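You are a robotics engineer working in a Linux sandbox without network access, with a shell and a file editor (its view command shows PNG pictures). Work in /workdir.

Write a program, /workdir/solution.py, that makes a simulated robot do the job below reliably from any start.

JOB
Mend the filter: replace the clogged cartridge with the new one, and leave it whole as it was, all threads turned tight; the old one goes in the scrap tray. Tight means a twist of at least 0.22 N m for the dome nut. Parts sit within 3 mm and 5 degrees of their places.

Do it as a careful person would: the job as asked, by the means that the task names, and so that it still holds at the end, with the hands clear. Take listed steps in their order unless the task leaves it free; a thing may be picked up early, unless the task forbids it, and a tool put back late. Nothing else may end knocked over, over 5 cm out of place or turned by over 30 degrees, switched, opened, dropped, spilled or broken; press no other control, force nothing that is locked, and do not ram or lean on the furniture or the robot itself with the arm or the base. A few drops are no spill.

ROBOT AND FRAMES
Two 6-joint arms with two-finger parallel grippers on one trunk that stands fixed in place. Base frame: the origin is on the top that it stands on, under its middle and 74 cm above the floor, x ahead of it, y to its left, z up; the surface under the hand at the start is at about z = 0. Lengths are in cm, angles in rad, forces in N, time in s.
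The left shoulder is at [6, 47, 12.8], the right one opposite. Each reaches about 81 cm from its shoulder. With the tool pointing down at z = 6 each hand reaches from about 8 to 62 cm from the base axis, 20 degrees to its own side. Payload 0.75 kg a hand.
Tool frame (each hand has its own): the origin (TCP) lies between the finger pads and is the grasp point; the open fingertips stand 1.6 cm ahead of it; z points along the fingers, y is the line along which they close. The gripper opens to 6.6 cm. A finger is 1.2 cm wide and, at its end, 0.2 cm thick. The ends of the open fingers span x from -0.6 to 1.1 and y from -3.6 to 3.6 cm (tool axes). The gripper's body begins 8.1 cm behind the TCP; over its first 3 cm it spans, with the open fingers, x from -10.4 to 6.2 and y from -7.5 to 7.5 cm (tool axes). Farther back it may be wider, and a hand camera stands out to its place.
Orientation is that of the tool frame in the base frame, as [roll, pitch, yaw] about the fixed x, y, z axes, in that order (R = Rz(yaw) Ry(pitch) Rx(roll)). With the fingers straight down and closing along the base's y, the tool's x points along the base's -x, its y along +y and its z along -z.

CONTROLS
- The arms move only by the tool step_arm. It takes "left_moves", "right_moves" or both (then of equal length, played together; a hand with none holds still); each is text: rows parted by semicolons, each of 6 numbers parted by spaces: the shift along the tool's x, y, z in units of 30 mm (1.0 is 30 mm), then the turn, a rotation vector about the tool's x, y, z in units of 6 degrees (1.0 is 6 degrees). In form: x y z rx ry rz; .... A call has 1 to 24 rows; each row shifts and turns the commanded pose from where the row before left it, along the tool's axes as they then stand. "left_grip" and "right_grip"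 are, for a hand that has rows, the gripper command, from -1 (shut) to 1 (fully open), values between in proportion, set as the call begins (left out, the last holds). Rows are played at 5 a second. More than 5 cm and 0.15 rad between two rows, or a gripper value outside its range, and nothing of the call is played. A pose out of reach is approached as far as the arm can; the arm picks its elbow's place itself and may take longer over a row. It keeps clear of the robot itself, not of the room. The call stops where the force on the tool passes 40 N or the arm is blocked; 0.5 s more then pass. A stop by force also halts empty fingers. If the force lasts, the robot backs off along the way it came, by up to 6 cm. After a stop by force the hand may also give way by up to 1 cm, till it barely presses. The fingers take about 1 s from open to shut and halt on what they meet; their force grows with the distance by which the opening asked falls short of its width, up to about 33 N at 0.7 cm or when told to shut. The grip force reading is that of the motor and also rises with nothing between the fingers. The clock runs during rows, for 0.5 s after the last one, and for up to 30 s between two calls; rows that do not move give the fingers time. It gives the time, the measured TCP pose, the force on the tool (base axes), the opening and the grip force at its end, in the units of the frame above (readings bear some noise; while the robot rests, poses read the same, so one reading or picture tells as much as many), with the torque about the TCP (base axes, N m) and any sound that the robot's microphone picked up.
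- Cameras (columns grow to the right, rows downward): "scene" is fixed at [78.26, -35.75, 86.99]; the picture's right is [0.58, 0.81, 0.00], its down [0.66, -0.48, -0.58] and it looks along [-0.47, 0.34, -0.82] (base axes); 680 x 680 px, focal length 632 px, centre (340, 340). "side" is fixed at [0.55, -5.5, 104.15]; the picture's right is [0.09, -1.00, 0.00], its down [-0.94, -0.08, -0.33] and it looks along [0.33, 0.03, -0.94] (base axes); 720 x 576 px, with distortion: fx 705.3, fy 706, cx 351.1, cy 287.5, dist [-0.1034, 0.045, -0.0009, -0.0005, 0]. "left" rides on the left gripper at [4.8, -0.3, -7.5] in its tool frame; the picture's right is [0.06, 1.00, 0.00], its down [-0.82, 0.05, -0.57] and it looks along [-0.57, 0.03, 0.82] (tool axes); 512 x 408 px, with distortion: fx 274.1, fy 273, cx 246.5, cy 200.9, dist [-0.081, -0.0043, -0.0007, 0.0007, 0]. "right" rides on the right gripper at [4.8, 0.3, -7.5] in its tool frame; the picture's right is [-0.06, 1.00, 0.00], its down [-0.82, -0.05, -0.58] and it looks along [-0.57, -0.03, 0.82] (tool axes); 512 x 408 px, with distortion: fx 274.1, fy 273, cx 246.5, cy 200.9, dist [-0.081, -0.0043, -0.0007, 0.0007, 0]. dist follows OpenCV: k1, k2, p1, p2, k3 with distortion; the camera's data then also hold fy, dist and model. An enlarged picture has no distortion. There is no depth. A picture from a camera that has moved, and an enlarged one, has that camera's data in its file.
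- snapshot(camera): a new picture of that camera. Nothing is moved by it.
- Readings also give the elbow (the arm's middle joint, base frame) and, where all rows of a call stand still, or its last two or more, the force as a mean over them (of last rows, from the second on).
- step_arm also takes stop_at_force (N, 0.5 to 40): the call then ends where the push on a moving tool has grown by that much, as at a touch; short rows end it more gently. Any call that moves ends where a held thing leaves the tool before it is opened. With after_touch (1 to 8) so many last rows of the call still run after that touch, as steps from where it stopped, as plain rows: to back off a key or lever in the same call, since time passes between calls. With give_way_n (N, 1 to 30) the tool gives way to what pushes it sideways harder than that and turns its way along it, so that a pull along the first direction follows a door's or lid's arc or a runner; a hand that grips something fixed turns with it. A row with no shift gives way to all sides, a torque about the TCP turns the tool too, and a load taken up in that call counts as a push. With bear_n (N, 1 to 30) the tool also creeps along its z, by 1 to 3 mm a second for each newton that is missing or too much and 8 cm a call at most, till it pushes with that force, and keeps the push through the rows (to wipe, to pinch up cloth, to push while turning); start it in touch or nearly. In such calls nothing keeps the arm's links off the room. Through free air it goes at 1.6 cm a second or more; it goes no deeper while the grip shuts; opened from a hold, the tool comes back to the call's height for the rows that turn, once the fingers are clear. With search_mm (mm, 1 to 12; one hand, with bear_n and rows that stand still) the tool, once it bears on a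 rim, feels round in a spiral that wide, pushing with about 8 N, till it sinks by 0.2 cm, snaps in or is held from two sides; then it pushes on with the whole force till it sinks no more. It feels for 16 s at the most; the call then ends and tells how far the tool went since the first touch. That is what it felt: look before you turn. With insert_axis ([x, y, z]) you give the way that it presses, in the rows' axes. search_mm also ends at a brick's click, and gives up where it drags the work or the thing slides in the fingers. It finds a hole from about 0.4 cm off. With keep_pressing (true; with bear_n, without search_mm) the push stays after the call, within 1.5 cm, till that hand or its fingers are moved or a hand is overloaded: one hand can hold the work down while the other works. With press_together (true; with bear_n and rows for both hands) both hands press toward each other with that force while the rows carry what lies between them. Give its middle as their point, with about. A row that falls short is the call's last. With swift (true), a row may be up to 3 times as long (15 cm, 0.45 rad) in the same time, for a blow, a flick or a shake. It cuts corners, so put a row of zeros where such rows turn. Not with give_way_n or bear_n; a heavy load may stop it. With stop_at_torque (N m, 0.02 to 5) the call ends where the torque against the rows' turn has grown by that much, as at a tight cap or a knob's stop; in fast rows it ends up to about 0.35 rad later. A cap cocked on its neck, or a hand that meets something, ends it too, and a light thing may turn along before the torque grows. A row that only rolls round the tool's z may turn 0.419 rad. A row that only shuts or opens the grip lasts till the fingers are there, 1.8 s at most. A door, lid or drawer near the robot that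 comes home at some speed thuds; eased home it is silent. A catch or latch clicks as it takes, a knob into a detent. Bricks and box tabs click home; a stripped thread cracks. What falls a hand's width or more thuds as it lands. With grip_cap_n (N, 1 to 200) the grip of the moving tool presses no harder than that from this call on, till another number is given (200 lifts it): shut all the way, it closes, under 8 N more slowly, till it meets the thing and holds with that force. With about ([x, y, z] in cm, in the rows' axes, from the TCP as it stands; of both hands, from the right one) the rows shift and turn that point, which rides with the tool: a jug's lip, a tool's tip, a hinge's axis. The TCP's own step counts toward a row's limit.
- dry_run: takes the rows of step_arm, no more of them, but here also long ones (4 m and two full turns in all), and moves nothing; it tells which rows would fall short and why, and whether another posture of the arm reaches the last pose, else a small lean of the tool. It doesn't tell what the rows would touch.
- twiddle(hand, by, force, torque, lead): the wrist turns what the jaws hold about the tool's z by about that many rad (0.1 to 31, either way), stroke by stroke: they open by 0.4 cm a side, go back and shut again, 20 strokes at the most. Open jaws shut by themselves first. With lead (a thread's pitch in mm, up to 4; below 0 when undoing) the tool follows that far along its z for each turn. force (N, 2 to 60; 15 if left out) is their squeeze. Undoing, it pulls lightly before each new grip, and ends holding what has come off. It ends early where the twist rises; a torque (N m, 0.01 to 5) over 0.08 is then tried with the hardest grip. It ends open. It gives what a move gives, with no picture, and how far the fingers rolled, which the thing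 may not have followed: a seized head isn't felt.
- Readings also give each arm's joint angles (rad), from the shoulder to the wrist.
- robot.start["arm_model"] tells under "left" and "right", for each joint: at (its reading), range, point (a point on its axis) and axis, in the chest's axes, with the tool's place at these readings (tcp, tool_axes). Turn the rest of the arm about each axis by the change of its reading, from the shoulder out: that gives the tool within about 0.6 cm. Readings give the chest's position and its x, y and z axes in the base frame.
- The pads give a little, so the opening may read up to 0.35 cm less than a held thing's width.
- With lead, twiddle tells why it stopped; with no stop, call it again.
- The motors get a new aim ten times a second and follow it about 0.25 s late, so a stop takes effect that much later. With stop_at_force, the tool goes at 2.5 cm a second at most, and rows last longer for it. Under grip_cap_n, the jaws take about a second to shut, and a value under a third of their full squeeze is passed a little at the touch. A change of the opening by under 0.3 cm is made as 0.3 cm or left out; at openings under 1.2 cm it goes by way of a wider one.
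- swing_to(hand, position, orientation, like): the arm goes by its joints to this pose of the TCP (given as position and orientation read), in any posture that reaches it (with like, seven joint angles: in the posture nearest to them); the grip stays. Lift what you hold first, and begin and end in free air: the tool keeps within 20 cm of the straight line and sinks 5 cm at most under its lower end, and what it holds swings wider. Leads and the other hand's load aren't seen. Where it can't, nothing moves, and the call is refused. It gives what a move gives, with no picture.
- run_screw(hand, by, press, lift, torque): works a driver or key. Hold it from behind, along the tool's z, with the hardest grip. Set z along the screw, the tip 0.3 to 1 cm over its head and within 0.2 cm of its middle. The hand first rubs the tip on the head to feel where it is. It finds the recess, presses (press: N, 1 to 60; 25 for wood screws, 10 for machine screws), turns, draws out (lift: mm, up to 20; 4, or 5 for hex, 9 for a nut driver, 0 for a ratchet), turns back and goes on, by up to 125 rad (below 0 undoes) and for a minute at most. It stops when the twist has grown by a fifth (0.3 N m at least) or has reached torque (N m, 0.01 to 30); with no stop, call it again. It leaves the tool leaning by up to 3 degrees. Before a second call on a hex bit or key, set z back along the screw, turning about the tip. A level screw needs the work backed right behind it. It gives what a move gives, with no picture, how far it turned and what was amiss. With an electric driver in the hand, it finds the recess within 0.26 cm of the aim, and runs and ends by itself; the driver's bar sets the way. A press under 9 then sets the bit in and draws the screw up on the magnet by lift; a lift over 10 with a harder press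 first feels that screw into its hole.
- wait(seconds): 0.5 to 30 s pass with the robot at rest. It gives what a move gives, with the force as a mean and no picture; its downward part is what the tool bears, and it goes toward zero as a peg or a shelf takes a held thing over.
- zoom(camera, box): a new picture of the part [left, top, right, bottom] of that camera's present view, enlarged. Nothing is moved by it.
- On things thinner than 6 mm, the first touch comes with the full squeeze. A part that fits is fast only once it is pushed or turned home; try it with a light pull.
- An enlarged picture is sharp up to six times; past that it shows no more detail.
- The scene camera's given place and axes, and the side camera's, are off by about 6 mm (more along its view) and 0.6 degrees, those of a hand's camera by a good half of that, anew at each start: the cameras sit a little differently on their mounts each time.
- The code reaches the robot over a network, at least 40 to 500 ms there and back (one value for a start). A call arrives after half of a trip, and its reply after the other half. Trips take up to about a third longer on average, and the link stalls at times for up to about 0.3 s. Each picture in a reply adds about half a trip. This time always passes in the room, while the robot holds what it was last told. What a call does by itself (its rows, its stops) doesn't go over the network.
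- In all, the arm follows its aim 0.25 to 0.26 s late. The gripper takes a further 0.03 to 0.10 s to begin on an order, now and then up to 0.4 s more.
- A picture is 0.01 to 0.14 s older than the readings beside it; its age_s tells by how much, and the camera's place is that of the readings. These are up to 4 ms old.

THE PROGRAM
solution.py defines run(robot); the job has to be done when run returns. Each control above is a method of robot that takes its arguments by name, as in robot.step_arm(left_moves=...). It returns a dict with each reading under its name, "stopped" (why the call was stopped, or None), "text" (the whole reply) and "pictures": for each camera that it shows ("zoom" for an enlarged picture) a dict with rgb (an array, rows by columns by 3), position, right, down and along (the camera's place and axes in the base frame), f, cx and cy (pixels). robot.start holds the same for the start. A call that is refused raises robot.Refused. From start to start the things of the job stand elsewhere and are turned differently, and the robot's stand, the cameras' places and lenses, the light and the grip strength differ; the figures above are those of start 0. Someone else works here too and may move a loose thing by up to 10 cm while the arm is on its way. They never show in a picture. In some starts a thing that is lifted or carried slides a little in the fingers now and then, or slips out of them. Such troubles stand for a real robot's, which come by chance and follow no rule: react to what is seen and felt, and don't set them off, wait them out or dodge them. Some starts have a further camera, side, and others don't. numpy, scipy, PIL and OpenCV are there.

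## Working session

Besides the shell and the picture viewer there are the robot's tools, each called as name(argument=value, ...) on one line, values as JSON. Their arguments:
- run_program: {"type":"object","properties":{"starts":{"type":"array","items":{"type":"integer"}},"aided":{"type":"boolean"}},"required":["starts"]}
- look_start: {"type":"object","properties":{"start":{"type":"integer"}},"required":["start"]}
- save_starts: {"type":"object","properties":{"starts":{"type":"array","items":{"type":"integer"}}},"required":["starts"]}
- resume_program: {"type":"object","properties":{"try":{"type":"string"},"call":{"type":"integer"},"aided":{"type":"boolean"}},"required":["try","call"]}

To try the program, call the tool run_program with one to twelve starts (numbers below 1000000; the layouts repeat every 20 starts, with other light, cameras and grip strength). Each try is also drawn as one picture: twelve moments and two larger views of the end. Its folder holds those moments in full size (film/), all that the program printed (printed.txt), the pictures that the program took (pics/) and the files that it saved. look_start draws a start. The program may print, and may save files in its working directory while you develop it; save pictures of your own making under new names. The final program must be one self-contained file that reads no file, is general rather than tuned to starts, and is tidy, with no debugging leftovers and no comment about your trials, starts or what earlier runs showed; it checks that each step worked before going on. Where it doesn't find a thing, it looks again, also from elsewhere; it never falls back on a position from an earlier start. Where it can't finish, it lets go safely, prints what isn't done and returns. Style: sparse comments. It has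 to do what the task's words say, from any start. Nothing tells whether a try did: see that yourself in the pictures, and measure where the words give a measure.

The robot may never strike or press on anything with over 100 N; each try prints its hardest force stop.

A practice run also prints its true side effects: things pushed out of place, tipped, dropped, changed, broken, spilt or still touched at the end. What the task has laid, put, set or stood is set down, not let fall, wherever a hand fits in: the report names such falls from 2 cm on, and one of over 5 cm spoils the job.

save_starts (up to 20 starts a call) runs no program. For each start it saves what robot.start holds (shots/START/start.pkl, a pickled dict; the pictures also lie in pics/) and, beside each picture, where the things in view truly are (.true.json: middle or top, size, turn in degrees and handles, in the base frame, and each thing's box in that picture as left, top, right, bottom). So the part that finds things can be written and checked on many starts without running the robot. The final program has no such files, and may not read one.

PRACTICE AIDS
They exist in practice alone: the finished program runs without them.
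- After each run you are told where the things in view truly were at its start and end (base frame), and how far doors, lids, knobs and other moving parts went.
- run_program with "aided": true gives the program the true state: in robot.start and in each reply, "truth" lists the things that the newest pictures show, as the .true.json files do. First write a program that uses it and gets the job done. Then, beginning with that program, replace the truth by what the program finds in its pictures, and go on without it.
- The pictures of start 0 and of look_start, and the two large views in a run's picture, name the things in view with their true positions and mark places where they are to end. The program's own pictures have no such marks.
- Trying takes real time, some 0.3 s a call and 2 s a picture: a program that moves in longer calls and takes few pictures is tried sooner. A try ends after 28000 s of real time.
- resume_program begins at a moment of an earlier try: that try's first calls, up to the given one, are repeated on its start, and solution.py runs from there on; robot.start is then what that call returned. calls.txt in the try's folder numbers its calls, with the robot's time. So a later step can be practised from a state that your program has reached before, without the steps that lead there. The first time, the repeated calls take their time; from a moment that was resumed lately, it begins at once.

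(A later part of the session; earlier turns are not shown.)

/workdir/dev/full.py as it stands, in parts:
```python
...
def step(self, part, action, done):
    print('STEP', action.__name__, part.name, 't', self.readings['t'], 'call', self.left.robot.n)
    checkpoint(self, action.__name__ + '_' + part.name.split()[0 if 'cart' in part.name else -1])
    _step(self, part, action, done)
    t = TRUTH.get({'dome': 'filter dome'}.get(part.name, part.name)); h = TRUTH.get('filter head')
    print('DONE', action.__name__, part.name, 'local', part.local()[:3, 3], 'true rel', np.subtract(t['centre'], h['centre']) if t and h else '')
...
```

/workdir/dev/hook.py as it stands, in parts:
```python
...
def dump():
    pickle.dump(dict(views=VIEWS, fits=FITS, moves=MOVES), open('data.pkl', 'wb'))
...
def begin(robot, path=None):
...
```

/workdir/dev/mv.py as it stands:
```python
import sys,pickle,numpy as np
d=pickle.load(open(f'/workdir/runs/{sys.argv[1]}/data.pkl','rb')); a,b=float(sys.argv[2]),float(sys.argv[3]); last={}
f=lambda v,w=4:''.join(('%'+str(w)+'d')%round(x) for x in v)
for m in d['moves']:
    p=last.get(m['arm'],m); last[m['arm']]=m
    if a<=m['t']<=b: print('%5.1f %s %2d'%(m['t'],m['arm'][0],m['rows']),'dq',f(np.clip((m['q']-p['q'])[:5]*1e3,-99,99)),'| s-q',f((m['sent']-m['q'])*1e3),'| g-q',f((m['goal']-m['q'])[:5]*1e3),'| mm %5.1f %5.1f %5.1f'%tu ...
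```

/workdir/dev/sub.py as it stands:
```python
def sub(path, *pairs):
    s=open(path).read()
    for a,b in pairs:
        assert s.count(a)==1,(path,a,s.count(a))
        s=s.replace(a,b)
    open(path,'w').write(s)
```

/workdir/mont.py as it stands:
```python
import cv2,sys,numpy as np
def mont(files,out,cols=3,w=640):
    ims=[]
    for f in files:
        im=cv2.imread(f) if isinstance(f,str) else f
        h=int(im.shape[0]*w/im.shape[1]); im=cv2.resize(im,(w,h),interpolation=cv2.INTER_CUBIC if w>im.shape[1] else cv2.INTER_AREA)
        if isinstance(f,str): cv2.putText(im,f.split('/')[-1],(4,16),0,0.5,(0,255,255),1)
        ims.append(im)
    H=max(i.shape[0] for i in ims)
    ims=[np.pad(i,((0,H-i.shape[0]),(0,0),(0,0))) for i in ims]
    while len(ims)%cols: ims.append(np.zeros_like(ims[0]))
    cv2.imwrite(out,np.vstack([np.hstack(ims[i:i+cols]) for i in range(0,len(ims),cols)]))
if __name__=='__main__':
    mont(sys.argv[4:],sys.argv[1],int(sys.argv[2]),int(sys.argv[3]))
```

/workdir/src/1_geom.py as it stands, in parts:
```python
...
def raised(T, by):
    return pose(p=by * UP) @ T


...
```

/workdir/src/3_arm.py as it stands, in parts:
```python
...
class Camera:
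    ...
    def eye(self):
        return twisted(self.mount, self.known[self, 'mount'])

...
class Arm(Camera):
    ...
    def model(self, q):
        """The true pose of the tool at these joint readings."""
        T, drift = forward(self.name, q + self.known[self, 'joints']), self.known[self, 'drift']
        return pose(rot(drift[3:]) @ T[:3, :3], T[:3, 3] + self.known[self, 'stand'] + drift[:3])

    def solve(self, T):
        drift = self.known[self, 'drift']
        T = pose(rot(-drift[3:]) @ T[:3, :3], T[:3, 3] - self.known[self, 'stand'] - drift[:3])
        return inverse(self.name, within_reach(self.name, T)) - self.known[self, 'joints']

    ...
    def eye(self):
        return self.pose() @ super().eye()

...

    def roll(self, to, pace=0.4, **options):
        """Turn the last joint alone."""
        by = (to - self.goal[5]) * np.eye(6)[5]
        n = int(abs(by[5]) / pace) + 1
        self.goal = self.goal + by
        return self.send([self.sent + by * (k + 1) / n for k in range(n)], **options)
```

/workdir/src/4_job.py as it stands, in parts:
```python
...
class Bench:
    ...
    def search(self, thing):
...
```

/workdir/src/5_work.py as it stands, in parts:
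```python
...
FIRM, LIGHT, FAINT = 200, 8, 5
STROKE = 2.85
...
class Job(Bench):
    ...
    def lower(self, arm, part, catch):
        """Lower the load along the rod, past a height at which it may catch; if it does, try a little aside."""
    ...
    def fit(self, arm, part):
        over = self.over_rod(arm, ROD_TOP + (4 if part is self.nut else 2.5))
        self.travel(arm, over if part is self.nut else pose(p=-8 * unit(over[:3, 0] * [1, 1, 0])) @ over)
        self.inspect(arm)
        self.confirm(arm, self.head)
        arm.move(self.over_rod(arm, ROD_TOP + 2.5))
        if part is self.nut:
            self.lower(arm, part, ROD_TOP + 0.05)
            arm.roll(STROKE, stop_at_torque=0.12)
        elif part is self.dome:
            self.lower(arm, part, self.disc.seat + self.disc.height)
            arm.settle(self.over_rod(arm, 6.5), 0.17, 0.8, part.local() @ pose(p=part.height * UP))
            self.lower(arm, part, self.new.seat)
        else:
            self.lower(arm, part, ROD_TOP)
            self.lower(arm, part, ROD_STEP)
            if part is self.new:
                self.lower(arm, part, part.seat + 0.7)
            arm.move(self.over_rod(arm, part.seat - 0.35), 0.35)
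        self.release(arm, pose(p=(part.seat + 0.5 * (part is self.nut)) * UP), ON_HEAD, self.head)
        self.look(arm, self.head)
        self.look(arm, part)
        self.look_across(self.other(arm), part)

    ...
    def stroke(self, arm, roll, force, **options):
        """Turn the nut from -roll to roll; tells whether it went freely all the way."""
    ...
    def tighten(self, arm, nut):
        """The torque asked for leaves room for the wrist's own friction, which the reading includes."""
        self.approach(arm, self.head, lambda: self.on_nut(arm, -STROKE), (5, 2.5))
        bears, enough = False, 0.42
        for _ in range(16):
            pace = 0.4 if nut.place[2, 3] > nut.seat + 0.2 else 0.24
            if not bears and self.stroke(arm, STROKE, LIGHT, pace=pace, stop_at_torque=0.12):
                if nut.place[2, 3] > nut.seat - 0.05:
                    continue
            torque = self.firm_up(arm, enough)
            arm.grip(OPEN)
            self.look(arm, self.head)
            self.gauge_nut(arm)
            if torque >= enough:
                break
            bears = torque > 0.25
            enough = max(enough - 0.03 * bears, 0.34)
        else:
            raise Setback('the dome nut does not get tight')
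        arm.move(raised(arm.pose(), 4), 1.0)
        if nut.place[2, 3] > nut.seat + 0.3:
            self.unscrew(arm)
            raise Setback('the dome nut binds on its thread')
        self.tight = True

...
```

```bash
cd /workdir && sed -n '/STEP tighten/,$p' runs/024_start41/printed.txt | awk 'length>0' | cut -c1-250; python3 dev/mv.py 024_start41 730 812
```

```text
STEP tighten dome nut t 692.2 call 332
CHECKPOINT tighten_nut call 332 t 692.2
  t714 v97 f95 right filter head ok 0.89/345 jump [-0.02 -0.02 -0.03] at [31.76 -1.88  7.94] tilt 0.2 true [31.5, -1.8, 8.0] 0 -94.0 
  settle right [31.75 -1.87 21.99] calls 1 err [-0.04 -0.23 -0.36] deg [-0.4 -0.5 -0.3] F [ 6. 11.  5.]
  settle right [31.75 -1.87 19.49] calls 2 err [ 0.02 -0.18 -0.01] deg [-0.3 -0.2  0.2] F [-2. -4. -3.]
  t720 v98 f96 right filter head ok 0.85/326 jump [ 0.01  0.   -0.03] at [31.76 -1.88  7.94] tilt 0.2 true [31.5, -1.8, 8.0] 0 -94.0 
  settle right [31.75 -1.87 19.49] calls 1 err [ 0.02 -0.11  0.06] deg [-0.2  0.2  0.1] F [-1. -1. -0.]
  settle right [31.75 -1.87 16.99] calls 3 err [-0.04 -0.1  -0.03] deg [-0.1 -0.3 -0.1] F [-1. -1. -2.]
  t731 v99 f97 right filter head ok 0.84/317 jump [-0.02 -0.02 -0.  ] at [31.76 -1.88  7.94] tilt 0.2 true [31.5, -1.8, 8.0] 0 -94.0 
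  settle right [31.75 -1.87 16.99] calls 1 err [-0.05 -0.1   0.07] deg [-0.1 -0.2  0. ] F [-0. -0. -2.]
  STROKE True 8 to 2.85 count 15.11 before ([15.2, 16.7], 59.0) M -0.00 op 3.24
  t748 v100 f98 right filter head ok 0.84/318 jump [ 0.01 -0.03 -0.03] at [31.76 -1.88  7.94] tilt 0.2 true [31.6, -1.9, 8.0] 0 -94.0 
  settle right [31.74 -1.87 16.9 ] calls 3 err [ 0.02 -0.1  -0.02] deg [-0.1 -0.1  0.3] F [-3. -6. -4.]
  STROKE True 8 to 2.85 count 15.02 before ([15.1, 16.6], 91.0) M -0.06 op 3.24
  t767 v101 f99 right filter head ok 0.83/314 jump [ 0.18 -0.2  -0.01] at [31.93 -2.08  7.94] tilt 0.2 true [31.7, -2.0, 8.0] 0 -95.0 
  settle right [31.92 -2.06 16.81] calls 3 err [-0.01 -0.09 -0.07] deg [-0.1 -0.2  0. ] F [ 8. 13.  3.]
  STROKE True 8 to 2.85 count 14.93 before ([15.0, 16.5], 122.0) M -0.04 op 3.24
  t786 v102 f100 right filter head ok 0.82/315 jump [ 0.48 -0.64  0.  ] at [32.45 -2.68  7.94] tilt 0.2 true [32.2, -2.6, 8.0] 0 -100.0 
  settle right [32.44 -2.65 16.71] calls 3 err [-0.03 -0.05  0.  ] deg [-0.1 -0.2 -0.1] F [-3. -4. -3.]
  STROKE True 8 to 2.85 count 14.84 before ([14.9, 16.4], 150.0) M -0.04 op 3.24
  t806 v103 f101 right filter head ok 0.84/322 jump [ 0.16 -0.17 -0.01] at [32.52 -2.77  7.94] tilt 0.3 true [32.4, -2.8, 8.0] 0 -102.0 
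  settle right [32.53 -2.74 16.69] calls 0 err [-0.11 -0.05  0.01] deg [-0.1 -0.3  1.6] F [-3. -9. -6.]
  STROKE True 8 to 2.85 count 14.75 before ([14.8, 16.3], -180.0) M -0.04 op 3.24
  t822 v104 f102 right filter head ok 0.83/318 jump [ 0.08 -0.09  0.  ] at [32.55 -2.8   7.94] tilt 0.3 true [32.4, -2.8, 8.0] 0 -102.0 
  settle right [32.56 -2.77 16.69] calls 0 err [-0.11  0.08  0.05] deg [0.1 0.1 1.6] F [3. 6. 0.]
  STOPPED stopped in row 17 (right hand): the torque grew by the amount asked; the commanded pose is now the measured one | t: 831.0 left_position: [29.36, 37.61, 35.28] left_orientation: [-3.112, -0.78, -0.05] left_ft_force: [0.3, 0.0, 0.2] left_ft_
  STROKE False 8 to 0.73 count 14.69 before ([14.8, 16.3], -149.0) M 0.09 op 3.31
  t835 v105 f103 right filter head ok 0.83/319 jump [ 0.05 -0.05 -0.  ] at [32.56 -2.82  7.94] tilt 0.3 true [32.4, -2.8, 8.0] 0 -102.0 
  settle right [32.57 -2.78 16.69] calls 0 err [0.04 0.01 0.08] deg [0.  0.3 1.3] F [ -6. -10.  -4.]
  FIRM 0.42 0.45 by 0.216 lag -0.004 3.26
  t853 v106 f104 right filter head ok 0.81/311 jump [-0.02  0.02  0.01] at [32.56 -2.81  7.94] tilt 0.3 true [32.4, -2.8, 8.0] 0 -102.0 
  t853 v107 f105 right dome nut ok 0.92/134 jump [0.02 0.02 0.02] at [32.58 -2.76 15.45] tilt 0.5 true [32.4, -2.8, 15.4] 0 -6.0 [-0.01  0.01 14.71]
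DONE tighten dome nut local [ 0.    0.   14.69] true rel [0.  0.  7.4]
The filter is mended.
END t 864.8 left []
730.9 r  1 dq    0   0   0   0   1 | s-q    1 -17 -29   7   3   4 | g-q    0   2  -2   1  -3 | mm  -0.6  -1.2   0.1 | F   -3  -6  -4 Mz  0.00 op 6.60
733.9 r  3 dq    0   0  -2   1   2 | s-q    1 -17 -26   7   2   3 | g-q    0   2   0   1  -4 | mm  -0.5  -1.0   0.7 | F    0   0  -2 Mz -0.02 op 6.60
737.4 r  1 dq    0   0   0   0   0 | s-q    1 -17 -26   7   2   3 | g-q    0   2   0   1  -4 | mm  -0.3  -1.0   1.0 | F   -1  -2   1 Mz -0.01 op 3.24
742.9 r 15 dq   -4   0   2   0  -7 | s-q    5 -17 -28   7   9  11 | g-q    4   2  -2   1   3 | mm   1.6  -1.0   0.4 | F    6  10   3 Mz  0.00 op 3.24
744.4 r  1 dq    0  -2   2   0   0 | s-q    5 -15 -30   7   9   7 | g-q    4   4  -4   1   3 | mm   1.5  -1.0   0.4 | F    4   7   3 Mz  0.05 op 6.60
748.3 r 15 dq    2   0   0   2   2 | s-q    3 -15 -30   5   7  -3 | g-q    2   4  -4  -1   1 | mm   0.1  -0.9   0.6 | F    4   7   2 Mz -0.03 op 6.60
751.2 r  3 dq    0   0  21  -5 -11 | s-q    2 -18 -27   4   7   7 | g-q    2   2 -20   4   7 | mm   0.1  -2.6  -4.9 | F    4   6   0 Mz -0.03 op 6.60
752.7 r  3 dq    2   0  -9   2   6 | s-q    0 -17 -29   5   4   7 | g-q    0   2 -11   2   1 | mm  -0.3  -1.8  -1.8 | F    5   8   2 Mz  0.01 op 6.60
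754.2 r  3 dq    0  -2  -5   0   0 | s-q    0 -14 -29   7   5   2 | g-q    0   4  -6   2   1 | mm   0.2  -0.9  -0.2 | F   -3  -6  -4 Mz -0.03 op 6.60
757.5 r  1 dq    0   0  -2   0  -2 | s-q    0 -14 -27   7   7   2 | g-q    0   4  -4   2   3 | mm   0.3  -0.6   0.2 | F    4   8   4 Mz -0.01 op 3.26
761.4 r 15 dq   -5   2   0   0  -2 | s-q    5 -16 -27   7   9  15 | g-q    5   2  -4   2   5 | mm   3.0  -1.5  -0.2 | F    2   4   0 Mz  0.06 op 3.24
762.9 r  1 dq    3   0   0   0   0 | s-q    2 -16 -27   7   9   8 | g-q    2   2  -4   2   5 | mm   0.7  -0.2  -0.2 | F    4   6   2 Mz  0.01 op 6.60
766.8 r 15 dq    2   0   2   0   5 | s-q    0 -16 -29   7   4  -4 | g-q    0   2  -6   2   0 | mm  -0.1  -1.3  -0.1 | F    0  -1  -2 Mz  0.03 op 6.60
769.6 r  3 dq   -2  -2  26  -6 -15 | s-q   -2 -20 -29   8   8  -1 | g-q   -2   0 -22   7   8 | mm  -1.4  -1.9  -6.6 | F    4   8   1 Mz -0.01 op 6.60
771.1 r  3 dq   -3  -1  -7   7  -2 | s-q   -1 -20 -34   3  14   1 | g-q    1   1 -15   0  10 | mm  -0.2  -0.5  -4.1 | F    9  16   4 Mz  0.03 op 6.60
772.6 r  3 dq    0   0 -11   0  10 | s-q   -1 -21 -29   4   8   1 | g-q    1   1  -4   0   0 | mm  -0.1  -0.9  -0.7 | F    8  13   3 Mz  0.02 op 6.60
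776.1 r  1 dq    0  -2   0   0   2 | s-q   -1 -19 -29   4   6   1 | g-q    1   3  -4   0  -2 | mm  -0.5  -1.3  -0.2 | F    5   9   2 Mz  0.03 op 3.29
780.8 r 15 dq  -14   0   0  -5   5 | s-q   13 -19 -29   9   1  16 | g-q   15   3  -4   5  -7 | mm   6.3  -6.8  -0.1 | F    0  -3   1 Mz  0.04 op 3.24
782.3 r  1 dq   14   0   0   4   0 | s-q   -1 -19 -29   5   1   5 | g-q    1   3  -4   1  -7 | mm  -0.1  -2.6   0.1 | F    0   0  -2 Mz  0.01 op 6.60
786.2 r 15 dq    0   0   0   0  -5 | s-q   -1 -19 -29   5   6  -3 | g-q    1   3  -4   1  -2 | mm   0.3  -1.5   0.5 | F    0   1  -1 Mz -0.03 op 6.60
789.3 r  4 dq  -11 -11  44  -4 -17 | s-q   -3 -20 -29   5   2  -4 | g-q   -3   0 -22   4   2 | mm  -1.8  -2.8  -6.1 | F   -2  -3  -3 Mz -0.02 op 6.60
790.8 r  3 dq   -2  -1 -14   0   3 | s-q   -2 -19 -26   7   0   2 | g-q   -1   1  -8   4  -1 | mm  -0.8  -1.3  -1.4 | F    2   4   0 Mz -0.02 op 6.60
792.3 r  3 dq   -1   0  -7   4   0 | s-q   -2 -19 -22   5  -1   2 | g-q    0   1  -1   0  -1 | mm  -0.3  -0.5   0.0 | F   -3  -4  -3 Mz -0.04 op 6.60
795.6 r  1 dq    0   0   7   0  -9 | s-q   -2 -19 -29   5   8   2 | g-q    0   1  -8   0   8 | mm   0.5  -0.2  -1.3 | F    1   1   0 Mz -0.02 op 3.26
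800.3 r 15 dq   -6   0   0   0   0 | s-q    4 -19 -29   5   8  13 | g-q    6   1  -8   0   8 | mm   2.9  -1.8  -1.5 | F    0   1   0 Mz  0.03 op 3.24
801.8 r  1 dq    2   0  -4   0   7 | s-q    2 -19 -25   5   1   4 | g-q    4   1  -4   0   1 | mm   1.9  -2.2  -0.6 | F   -1  -2  -2 Mz  0.02 op 6.60
805.7 r 15 dq    0  -2   2   0  -1 | s-q    2 -17 -27   5   2  -8 | g-q    4   3  -6   0   2 | mm   1.5  -1.9  -0.7 | F   -3  -9  -6 Mz  0.00 op 6.60
810.4 r  1 dq   -2   0  -3   0   3 | s-q    4 -17 -24   5  -1   1 | g-q    6   3  -3   0  -1 | mm   1.9  -2.1   0.5 | F    8  12   7 Mz  0.03 op 3.29
```

```bash
cd /workdir && for r in runs/02[1-4]_*; do grep -h "filter head.*true\|STEP" $r/printed.txt | python3 -c "
import sys,re
last=None;step='';out=[]
acc={}
for l in sys.stdin:
    if l.startswith('STEP'): step=' '.join(l.split()[1:4]); continue
    m=re.search(r'true \[([-\d.]+), ([-\d.]+), ([-\d.]+)\] (\d+) ([-\d.]+)',l)
    v=[float(x) for x in m.groups()]
    if last and (abs(v[0]-last[0])+abs(v[1]-last[1])>0.15 or abs(v[4]-last[4])>1.5 or v[3]>0):
        a=acc.setdefault(step,[0,0,0,0]); a[0]+=v[0]-last[0];a[1]+=v[1]-last[1];a[2]+=v[4]-last[4];a[3]=max(a[3],v[3])
    last=v
print('$r',{k:[round(x,1) for x in a] for k,a in acc.items()})
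"; done
```

```text
runs/021_start41 {}
runs/021_start43 {}
runs/021_start45 {'tighten dome nut': [-0.4, -0.1, -3.0, 0]}
runs/021_start47 {'park dome nut': [0.2, 0.3, 2.0, 0], 'tighten dome nut': [-0.7, -1.9, 12.0, 2.0]}
runs/021_start52 {'tighten dome nut': [-0.1, -0.1, 2.0, 0]}
runs/021_start54 {}
runs/022_start41 {}
runs/023_start41 {}
runs/023_start62 {}
runs/023_start64 {}
runs/023_start66 {'park dome nut': [0.1, 0.1, 1.0, 0], 'park dome t': [0.2, 0.3, 2.0, 0]}
runs/023_start68 {}
runs/023_start69 {}
runs/023_start71 {}
runs/023_start73 {}
runs/023_start75 {'tighten dome nut': [-0.2, -0.1, -1.0, 0]}
runs/023_start76 {}
runs/023_start78 {}
runs/023_start79 {'fit dome nut': [0.1, 0.1, 0.0, 0]}
runs/024_start101 {}
runs/024_start41 {'tighten dome nut': [0.9, -1.0, -8.0, 0]}
runs/024_start76 {}
runs/024_start78 {}
runs/024_start80 {}
runs/024_start83 {}
runs/024_start85 {}
runs/024_start87 {}
runs/024_start90 {}
runs/024_start92 {}
runs/024_start94 {}
runs/024_start97 {}
```

```bash
cd /workdir && cat dev/sub.py dev/t6.py dev/sum.sh build.sh; python3 - <<'E'
import sys; sys.path.insert(0,'dev')
from sub import sub
sub('src/3_arm.py', ('''    def roll(self, to, pace=0.4, **options):
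        """Turn the last joint alone."""
        by = (to - self.goal[5]) * np.eye(6)[5]
''','''    def roll(self, to, pace=0.4, sink=0.0, **options):
        """Turn the last joint, sinking by so much on the way."""
        T = self.model(self.goal)
        by = np.r_[(self.solve(raised(T, -sink)) - self.solve(T))[:5], to - self.goal[5]]
'''))
sub('src/5_work.py', ("self.stroke(arm, STROKE, LIGHT, pace=pace, stop_at_torque=0.12)", "self.stroke(arm, STROKE, LIGHT, pace=pace, sink=0.25, stop_at_torque=0.12)"),
 ("self.lower(arm, part, self.new.seat)", "self.lower(arm, part, part.seat + 0.5)"))
E
```

```text
def sub(path, *pairs):
    s=open(path).read()
    for a,b in pairs:
        assert s.count(a)==1,(path,a,s.count(a))
        s=s.replace(a,b)
    open(path,'w').write(s)
def tr(j, a, tag):
    j.left.picture(j.head.bounds(1)) if 0 else j.fixed[0].picture(j.head.bounds(1))
    print(tag, 'sent %.3f q6 %.3f' % (a.sent[5], a.joints()[5]), 'M', a.read('ft_torque'), 'Mtool %.2f' % (a.read('ft_torque') @ a.read_pose()[:3, 2]), 'op', a.read('opening'), [(TRUTH[n]['yaw'], TRUTH[n]['centre'][2]) for n in ('dome nut', 'filter head', 'filter dome') if n in TRUTH])
def run(robot):
    j = begin(robot, '018_start16/near'); a = j.right; nut = j.nut
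    try:
        for k in range(3):
            why = a.roll(STROKE, stop_at_torque=0.12); tr(j, a, 'roll')
            a.grip(5); a.roll(-STROKE); j.look(a, j.head)
            a.settle(j.grasp(a, nut, j.head.at(14.7)), 0.15)
            if why: break
            print('grip', a.grip(0, 8), a.read('gripper_force')); tr(j, a, 'gripped')
        print('grip', a.grip(0), a.read('gripper_force')); tr(j, a, 'gripped')
        checkpoint(j, 'snug')
        for k in range(30):
            a.roll(a.goal[5] + 0.04); tr(j, a, 'step')
    finally: dump(); print(' ' * 2400)
#!/bin/bash
for r in "$@"; do echo "== $r"; grep -E "ANCHOR|FIRM|Setback|Given|SOUND|lower|Error|Traceback|left the tool|force" runs/$r/printed.txt | grep -v "tries 1 " | cut -c1-${W:-120} | head -${N:-14}; done
#!/bin/bash
cd /workdir; cat src/[1-9]*.py "$@" > solution.py; python3 -m py_compile solution.py && wc -l solution.py
```

```bash
cd /workdir && cat > dev/res.py <<'E'
_run = run
def run(robot):
    j = begin(robot, RESUME)
    del j.todo[:SKIP]
    del j.todo[COUNT:]
    for p in j.parts:
        if p is not j.new: j.hands[p] = j.right if HAND == 'right' else j.left
    try:
        try:
            while j.todo:
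                j.step(*j.todo[0][1:]); del j.todo[0]
        except Setback as why:
            print(f'Given up: {why}.')
    finally:
        dump(); print('\n' * 2400); print('END t', j.readings['t'], 'left', [s[0] for s in j.todo])
E
echo "RESUME, SKIP, COUNT, HAND = '024_start41/tighten_nut', 8, 1, 'right'" > dev/cfg.py; ./build.sh dev/hook.py dev/full.py dev/res.py dev/cfg.py
```

```text
1417 solution.py
```

resume_program(try="024_start41", call=332, aided=true)

```text
start 41: the program ran to its end; ended at 852 s after 68 calls; force stops 0; side effects: none; picture: runs/025_start41/film.png
truly, at the start (base frame, cm): filter head middle [31.5, -1.8, 8.0], turned -94.0 degrees; new cartridge middle [27.0, 18.9, 4.0], turned -121.0 degrees; pressure disc middle [31.5, -1.8, 13.4], turned -94.0 degrees; filter dome middle [31.5, -1.8, 9.4], turned -94.0 degrees; dome nut middle [31.5, -1.8, 15.4], turned -94.0 degrees; clogged cartridge middle [31.5, -1.8, 8.8], turned -94.0 degrees; scrap top [30.9, -21.3, 0.4], turned -91.0 degrees; scrap tray middle [30.9, -21.3, 1.8], turned -91.0 degrees; filter leaflet middle [54.0, 30.7, 13.3], turned -91.0 degrees
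truly, at the end (base frame, cm): filter head middle [31.7, -2.0, 8.0], turned -95.0 degrees; new cartridge middle [31.7, -2.0, 8.8], turned -132.0 degrees; pressure disc middle [31.6, -2.0, 13.4], turned -90.0 degrees; filter dome middle [31.6, -2.0, 9.4], turned -90.0 degrees; dome nut middle [31.7, -2.0, 15.4], turned 3.0 degrees; clogged cartridge middle [30.8, -21.2, 4.4], turned -109.0 degrees; scrap top [30.9, -21.3, 0.4], turned -91.0 degrees; scrap tray middle [30.9, -21.3, 1.8], turned -91.0 degrees; filter leaflet middle [54.0, 30.7, 13.3], turned -91.0 degrees
 14.71]
DONE tighten dome nut local [ 0.    0.   14.69] true rel [0.  0.  7.4]












































































































































































































































































































































































































































































































































































































































































































































































































































































































































































































































































































































































































































































































































































































































































































































































































































































































































































































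




















































































































































































































































































































































































































































































































































































































































































END t 851.7 left []
```

```bash
cd /workdir && grep -v settle runs/025_start41/printed.txt | awk 'length>0' | cut -c1-170; sed -i "s/print('\\\\n' \* 2400)/print(' ' * 2400)/" dev/res.py dev/full.py; grep -n 2400 dev/res.py dev/full.py
```

```text
STEP tighten dome nut t 692.2 call 332
CHECKPOINT tighten_nut call 332 t 692.2
  t713 v0 f0 right filter head ok 0.89/343 jump [-0.02  0.   -0.04] at [31.76 -1.88  7.94] tilt 0.2 true [31.5, -1.8, 8.0] 0 -94.0 
  t720 v1 f1 right filter head ok 0.85/327 jump [ 0.   -0.01 -0.  ] at [31.76 -1.88  7.94] tilt 0.2 true [31.5, -1.8, 8.0] 0 -94.0 
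  t729 v2 f2 right filter head ok 0.84/316 jump [-0.01 -0.01  0.  ] at [31.76 -1.88  7.94] tilt 0.2 true [31.5, -1.8, 8.0] 0 -94.0 
  STROKE True 8 to 2.85 count 15.11 before ([15.2, 16.7], 59.0) M 0.01 op 3.24
  t743 v3 f3 right filter head ok 0.85/323 jump [ 0.13 -0.14 -0.02] at [31.88 -2.02  7.94] tilt 0.2 true [31.7, -2.0, 8.0] 0 -95.0 
  STROKE True 8 to 2.85 count 15.02 before ([15.1, 16.6], 91.0) M -0.03 op 3.24
  t763 v4 f4 right filter head ok 0.83/312 jump [ 0.02 -0.01 -0.  ] at [31.89 -2.03  7.94] tilt 0.2 true [31.7, -2.0, 8.0] 0 -95.0 
  STROKE True 8 to 2.85 count 14.93 before ([15.0, 16.5], 122.0) M -0.02 op 3.24
  t778 v5 f5 right filter head ok 0.82/309 jump [ 0.01  0.01 -0.01] at [31.89 -2.03  7.93] tilt 0.2 true [31.7, -2.0, 8.0] 0 -95.0 
  STROKE True 8 to 2.85 count 14.84 before ([14.9, 16.4], 152.0) M -0.03 op 3.24
  t796 v6 f6 right filter head ok 0.85/322 jump [-0.    0.01 -0.01] at [31.89 -2.03  7.93] tilt 0.3 true [31.7, -2.0, 8.0] 0 -95.0 
  STROKE True 8 to 2.85 count 14.75 before ([14.8, 16.3], -179.0) M -0.00 op 3.24
  t817 v7 f7 right filter head ok 0.83/314 jump [ 0.  0. -0.] at [31.89 -2.03  7.93] tilt 0.3 true [31.7, -2.0, 8.0] 0 -95.0 
  STOPPED stopped in row 17 (right hand): the torque grew by the amount asked; the commanded pose is now the measured one | t: 830.8 left_position: [29.38, 37.57, 35.31] 
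  STROKE False 8 to 0.59 count 14.69 before ([14.8, 16.3], -149.0) M 0.09 op 3.31
  t835 v8 f8 right filter head ok 0.83/319 jump [ 0.   -0.02 -0.01] at [31.89 -2.04  7.93] tilt 0.3 true [31.7, -2.0, 8.0] 0 -95.0 
  FIRM 0.42 0.42 by 0.066 lag -0.004 3.26
  t846 v9 f9 right filter head ok 0.82/313 jump [-0.    0.02 -0.01] at [31.89 -2.04  7.93] tilt 0.3 true [31.7, -2.0, 8.0] 0 -95.0 
  t846 v10 f10 right dome nut ok 0.95/139 jump [0.02 0.02 0.02] at [31.91 -1.99 15.44] tilt 0.5 true [31.7, -2.0, 15.4] 0 3.0 [-0.01  0.01 14.71]
DONE tighten dome nut local [ 0.    0.   14.69] true rel [0.  0.  7.4]
END t 851.7 left []
dev/res.py:15:        dump(); print(' ' * 2400); print('END t', j.readings['t'], 'left', [s[0] for s in j.todo])
dev/full.py:34:        dump(); print(' ' * 2400); print('END t', j.readings['t'], 'left', [s[0] for s in j.todo])
```

```bash
cd /workdir && echo "RESUME, SKIP, COUNT, HAND = '024_start76/fit_dome', 6, 1, 'right'" > dev/cfg.py; ./build.sh dev/hook.py dev/full.py dev/res.py dev/cfg.py
```

```text
1417 solution.py
```

resume_program(try="024_start76", call=292, aided=true)

```text
start 76: the program ran to its end; ended at 683 s after 113 calls; force stops 0; side effects: none; picture: runs/026_start76/film.png
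truly, at the start (base frame, cm): filter head middle [37.1, 0.3, 8.0], turned -102.0 degrees; new cartridge middle [31.7, 23.5, 4.0], turned -118.0 degrees; pressure disc middle [37.1, 0.3, 13.4], turned -102.0 degrees; filter dome middle [37.1, 0.3, 9.4], turned -102.0 degrees; dome nut middle [37.1, 0.3, 15.4], turned -102.0 degrees; clogged cartridge middle [37.1, 0.3, 8.8], turned -102.0 degrees; scrap top [38.4, -21.9, 0.4], turned -69.0 degrees; scrap tray middle [38.4, -21.9, 1.8], turned -69.0 degrees; filter leaflet middle [59.1, 32.4, 13.3], turned -90.0 degrees
truly, at the end (base frame, cm): filter head middle [37.1, 0.3, 8.0], turned -102.0 degrees; new cartridge middle [37.2, 0.3, 8.8], turned -133.0 degrees; pressure disc middle [37.1, 0.3, 13.4], turned -104.0 degrees; filter dome middle [37.1, 0.4, 9.4], turned -62.0 degrees; dome nut middle [23.3, -9.7, 0.8], turned 63.0 degrees; clogged cartridge middle [38.4, -22.0, 4.4], turned -120.0 degrees; scrap top [38.4, -21.9, 0.4], turned -69.0 degrees; scrap tray middle [38.4, -21.9, 1.8], turned -69.0 degrees; filter leaflet middle [59.1, 32.4, 13.3], turned -90.0 degrees
03 -0.01  3.93]
DONE fit dome local [-0.03 -0.01  3.93] true rel [0.  0.1 1.4]
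                                                                                                                                                                                                                                                                                                                                                                                                                                                                                                                                                                                                                                                                                                                                                                                                                                                                                                                                                                                                                                                                                                                                                                                                                                                                                                                                                                                                                                                                                                                                                                                                                                                                                                                                                                                                                                                                                                                                                                                                                                                                                                                                                                                                                                                                                                                                                                                                                                                                                                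
END t 681.0 left []
```

```bash
cd /workdir && cat runs/026_start76/printed.txt | awk 'length>0' | cut -c1-190 | sed -n '12,70p' | grep -v "filter head"
```

```text
  t544 v4 f4 right dome ok 0.92/365 jump [0. 0. 0.] at [30.29 -4.5  23.41] tilt 0.6 true [30.6, -4.6, 23.4] 1 -60.0 [-3.16  0.04  7.14]
  t551 v6 f6 right dome ok 0.87/335 jump [ 0.  0. -0.] at [36.89  0.44 19.43] tilt 0.9 true [37.2, 0.3, 19.5] 1 -60.0 [-3.17  0.03  7.14]
  settle right [36.35  0.02 22.18] calls 7 err [-0.02 -0.03 -0.04] deg [-0.1 -0.1 -0. ] F [4. 8. 0.]
   lower dome [14.] tries 1 [-0.    0.02 12.96] [ 7.7 14.2  3.4]
  settle right [36.36  0.01 14.28] calls 2 err [-0.07 -0.1   0.01] deg [-0.  -0.  -0.2] F [ 1.  1. -0.]
  t571 v8 f8 right dome ok 0.92/215 jump [-0.  0.  0.] at [36.75  0.29 10.47] tilt 0.4 true [36.9, 0.2, 10.5] 0 -60.0 [-3.17  0.03  7.14]
  settle right [36.37  0.   12.68] calls 9 err [-0.06  0.03  0.06] deg [ 0.1 -0.1 -0.1] F [-2. -4. -4.]
  t592 v10 f11 left dome ok 0.94/62 jump [-0.11 -0.04 -0.04] at [36.84  0.32 10.42] tilt 0.4 true [37.1, 0.3, 10.5] 1 -61.0 [-3.17  0.03  7.13]
  t592 v11 f12 right dome ok 0.94/213 jump [0.08 0.1  0.01] at [36.79  0.23 10.45] tilt 3.1 true [37.1, 0.3, 10.5] 1 -61.0 [-3.42  0.27  6.96]
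  settle right [36.33  0.06 12.63] calls 3 err [-0.02 -0.02 -0.1 ] deg [-0.2 -0.1 -0. ] F [ 2.  4. -2.]
  t603 v13 f15 left dome ok 1.00/80 jump [ 0.02 -0.03  0.01] at [36.6   0.51 10.55] tilt 1.6 true [36.9, 0.5, 10.7] 2 -61.0 [-3.45  0.03  6.96]
  t603 v14 f16 right dome ok 0.91/221 jump [0.05 0.05 0.01] at [36.63  0.56 10.56] tilt 1.0 true [36.8, 0.5, 10.6] 2 -61.0 [-3.45  0.17  6.95]
  settle right [36.32 -0.05 12.62] calls 2 err [-0.02 -0.01  0.12] deg [ 0.1  0.1 -0. ] F [2. 2. 1.]
  t613 v16 f19 left dome ok 1.00/80 jump [ 0.02 -0.02  0.02] at [36.82  0.25 10.13] tilt 1.1 true [37.0, 0.2, 10.2] 1 -62.0 [-3.48  0.04  6.93]
  t613 v17 f20 right dome ok 0.93/221 jump [-0.01  0.    0.01] at [36.77  0.31 10.16] tilt 0.9 true [37.0, 0.2, 10.3] 1 -62.0 [-3.48  0.06  6.92]
  settle right [36.39  0.06 12.61] calls 6 err [-0.02 -0.   -0.03] deg [0.1 0.1 0.1] F [ 2.  2. -1.]
  t628 v19 f23 left dome ok 0.88/70 jump [-0.05 -0.03  0.01] at [36.74  0.26 10.24] tilt 0.5 true [37.0, 0.2, 10.3] 1 -62.0 [-3.49  0.06  6.91]
  t628 v20 f24 right dome ok 0.92/225 jump [0.06 0.09 0.01] at [36.65  0.16 10.27] tilt 3.3 true [37.0, 0.2, 10.3] 1 -62.0 [-3.77  0.26  6.7 ]
  settle right [36.26  0.02 12.56] calls 3 err [ 0.04 -0.01 -0.05] deg [-0.1 -0.1  0.3] F [ 0. -1. -4.]
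  t640 v22 f27 left dome ok 1.00/80 jump [ 0.02 -0.03 -0.02] at [36.57  0.5  10.45] tilt 2.2 true [36.8, 0.5, 10.5] 2 -62.0 [-3.8  -0.06  6.71]
  t640 v23 f28 right dome ok 0.94/223 jump [0.07 0.07 0.01] at [36.61  0.51 10.44] tilt 1.5 true [36.8, 0.5, 10.5] 2 -62.0 [-3.8   0.13  6.69]
  settle right [36.42 -0.08 12.56] calls 3 err [-0.03 -0.07  0.02] deg [-0.2  0.1  0.1] F [-3. -5. -2.]
  t651 v25 f31 left dome ok 0.99/79 jump [ 0.02 -0.02  0.  ] at [36.81  0.21  9.98] tilt 1.0 true [37.0, 0.2, 10.0] 1 -63.0 [-3.81 -0.06  6.7 ]
  t651 v26 f32 right dome ok 0.92/209 jump [0.   0.01 0.01] at [36.74  0.27  9.96] tilt 1.1 true [37.0, 0.2, 10.1] 1 -63.0 [-3.81 -0.02  6.68]
  settle right [36.29  0.11 12.56] calls 5 err [ 0.04 -0.02 -0.01] deg [-0.   0.1 -0. ] F [-2. -3. -2.]
  t665 v28 f35 left dome ok 1.00/80 jump [-0.06 -0.04  0.01] at [36.73  0.3  10.13] tilt 0.8 true [37.0, 0.3, 10.2] 2 -62.0 [-3.85 -0.05  6.65]
  t665 v29 f36 right dome ok 0.95/219 jump [0.07 0.05 0.01] at [36.66  0.33 10.16] tilt 2.1 true [37.0, 0.3, 10.2] 1 -63.0 [-3.96  0.02  6.55]
  settle right [36.23 -0.18 12.52] calls 4 err [ 0.03 -0.01 -0.05] deg [ 0.  -0.1  0.1] F [ 3.  6. -1.]
   lower dome [4.5] tries 8 [ 0.01 -0.07  3.99] [0.  0.2 1.9]
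  t681 v32 f39 right dome ok 0.91/237 jump [-0.01  0.07 -0.07] at [36.85  0.44  9.28] tilt 0.3 true [37.1, 0.4, 9.4] 0 -62.0 [-0.03 -0.01  3.93]
  t681 v33 f41 left dome NO 0.64/51 jump [-0.  0. -0.] at [36.85  0.44  9.28] tilt 0.3 true [37.1, 0.4, 9.4] 0 -62.0 [-0.03 -0.01  3.93]
DONE fit dome local [-0.03 -0.01  3.93] true rel [0.  0.1 1.4]
                                                                                                                                                                                              
END t 681.0 left []
```

```bash
cd /workdir && python3 dev/mv.py 026_start76 568 680 | grep " r " | cut -c1-8,100-170; python3 dev/show.py a26 3 520 026_start76 f11 f12 f15 f16 f19 f20
```

```text
569.2 r -0.4  -1.0   0.1 | F    1   1   0 Mz  0.01 op 5.46
571.2 r -0.6  -1.4  -0.6 | F    0   1   0 Mz -0.05 op 5.46
574.2 r -1.1  -0.5   1.3 | F   -3  -3  -1 Mz  0.00 op 5.46
575.5 r -0.6  -0.7  -1.7 | F    0  -3  -1 Mz -0.03 op 5.46
576.7 r  0.6  -0.4  -1.1 | F   -1   0   0 Mz -0.07 op 5.46
578.0 r  0.7  -0.2  -0.9 | F    1   3   0 Mz -0.09 op 5.46
579.2 r  0.5  -0.6  -1.0 | F    2   3   0 Mz -0.07 op 5.46
580.5 r  0.2  -0.7  -1.0 | F    1   2  -2 Mz -0.02 op 5.46
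581.8 r  0.2  -0.9  -0.8 | F   -1  -3  -1 Mz  0.01 op 5.46
583.0 r -1.3   0.3  -0.5 | F   -2  -4  -3 Mz  0.03 op 5.46
584.3 r -0.6   0.4   0.6 | F   -2  -4  -4 Mz -0.02 op 5.46
586.7 r  1.9   0.6   9.3 | F   -4  -4   7 Mz -0.10 op 5.46
588.8 r  1.5  -0.9  -1.5 | F   -2  -6  -4 Mz  0.05 op 5.46
595.8 r  1.5   1.7  -0.8 | F    3   4  -2 Mz  0.03 op 5.46
597.1 r  0.6   0.2  -1.0 | F    7  12   3 Mz -0.09 op 5.46
598.4 r -0.3  -0.2  -1.1 | F    2   4  -2 Mz -0.03 op 5.46
600.8 r  0.9   1.6  13.9 | F    2   3  11 Mz -0.17 op 5.46
602.9 r -1.8   0.4   0.0 | F    3   7   0 Mz -0.05 op 5.46
607.1 r -1.0  -0.5   0.5 | F    1  -1  -2 Mz  0.05 op 5.46
608.4 r -0.3  -0.1   1.1 | F    2   2   1 Mz -0.02 op 5.46
610.9 r  1.8   0.0   9.1 | F   -1  -2   4 Mz  0.06 op 5.46
612.9 r  0.3  -1.5  -4.2 | F   -1  -2  -4 Mz -0.02 op 5.46
617.3 r  0.9  -1.4  -0.9 | F    0  -2  -2 Mz -0.01 op 5.46
618.6 r -0.7  -0.5  -0.8 | F    0  -1  -2 Mz -0.09 op 5.46
619.8 r -0.7  -0.4  -0.6 | F    0   0  -2 Mz -0.08 op 5.46
621.1 r -0.1   1.2   0.5 | F    0   1  -2 Mz  0.04 op 5.46
622.4 r -0.2   0.7   0.2 | F    3   3  -1 Mz  0.05 op 5.46
623.6 r -0.2  -0.0  -0.3 | F    2   2  -1 Mz  0.06 op 5.46
626.1 r  0.4   0.9  13.2 | F   -2  -1  10 Mz -0.12 op 5.46
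628.1 r -0.4  -0.9  -3.1 | F    2   3  -4 Mz  0.03 op 5.46
632.6 r  1.2  -1.4  -1.7 | F    3   6   0 Mz  0.05 op 5.46
633.9 r  0.5  -1.4  -1.8 | F    1   2  -1 Mz -0.05 op 5.46
635.2 r  0.3  -0.1  -0.5 | F    0  -1  -4 Mz  0.05 op 5.46
637.6 r  1.8   1.7  14.0 | F    1   2   9 Mz -0.13 op 5.46
639.7 r -1.9  -0.1  -0.8 | F   -1   1  -3 Mz  0.08 op 5.46
644.0 r  0.1   1.4   4.0 | F    2   5   1 Mz -0.06 op 5.46
645.3 r -0.6   0.4   0.7 | F    3   5   3 Mz -0.08 op 5.46
646.6 r -0.3  -0.7   0.2 | F   -3  -5  -2 Mz  0.07 op 5.46
649.0 r  0.7   0.5   9.1 | F   -1  -1   7 Mz  0.01 op 5.42
651.1 r  0.0  -2.1  -5.6 | F   -1  -2  -4 Mz  0.03 op 5.42
655.8 r  0.6  -2.2  -1.2 | F   -3  -6  -2 Mz  0.04 op 5.42
657.0 r -0.6  -1.6  -2.0 | F   -2  -5  -3 Mz  0.06 op 5.42
658.3 r  0.6  -1.3  -0.8 | F   -3  -6  -3 Mz  0.01 op 5.42
659.5 r  0.2   0.4  -0.2 | F    0   1   0 Mz -0.07 op 5.42
660.8 r  0.4  -0.2  -0.1 | F   -2  -3  -2 Mz  0.04 op 5.42
663.2 r  1.0   0.3  11.4 | F   -4  -5  10 Mz -0.10 op 5.42
665.3 r -0.5  -0.2  -4.2 | F   -1  -3  -4 Mz  0.09 op 5.42
669.6 r  1.0   1.3  -2.7 | F    4   8  -1 Mz -0.03 op 5.42
670.8 r  0.0   1.1  -1.9 | F    4   7  -2 Mz -0.01 op 5.42
672.1 r  0.1  -0.6  -1.0 | F    4   8  -1 Mz -0.08 op 5.42
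673.3 r  0.2  -0.1  -0.5 | F    3   6  -1 Mz -0.01 op 5.42
675.8 r  0.7   0.2   5.9 | F    0   0   2 Mz -0.05 op 5.42
676.8 r -0.3   0.7   5.8 | F    0   1   0 Mz -0.03 op 6.61
```

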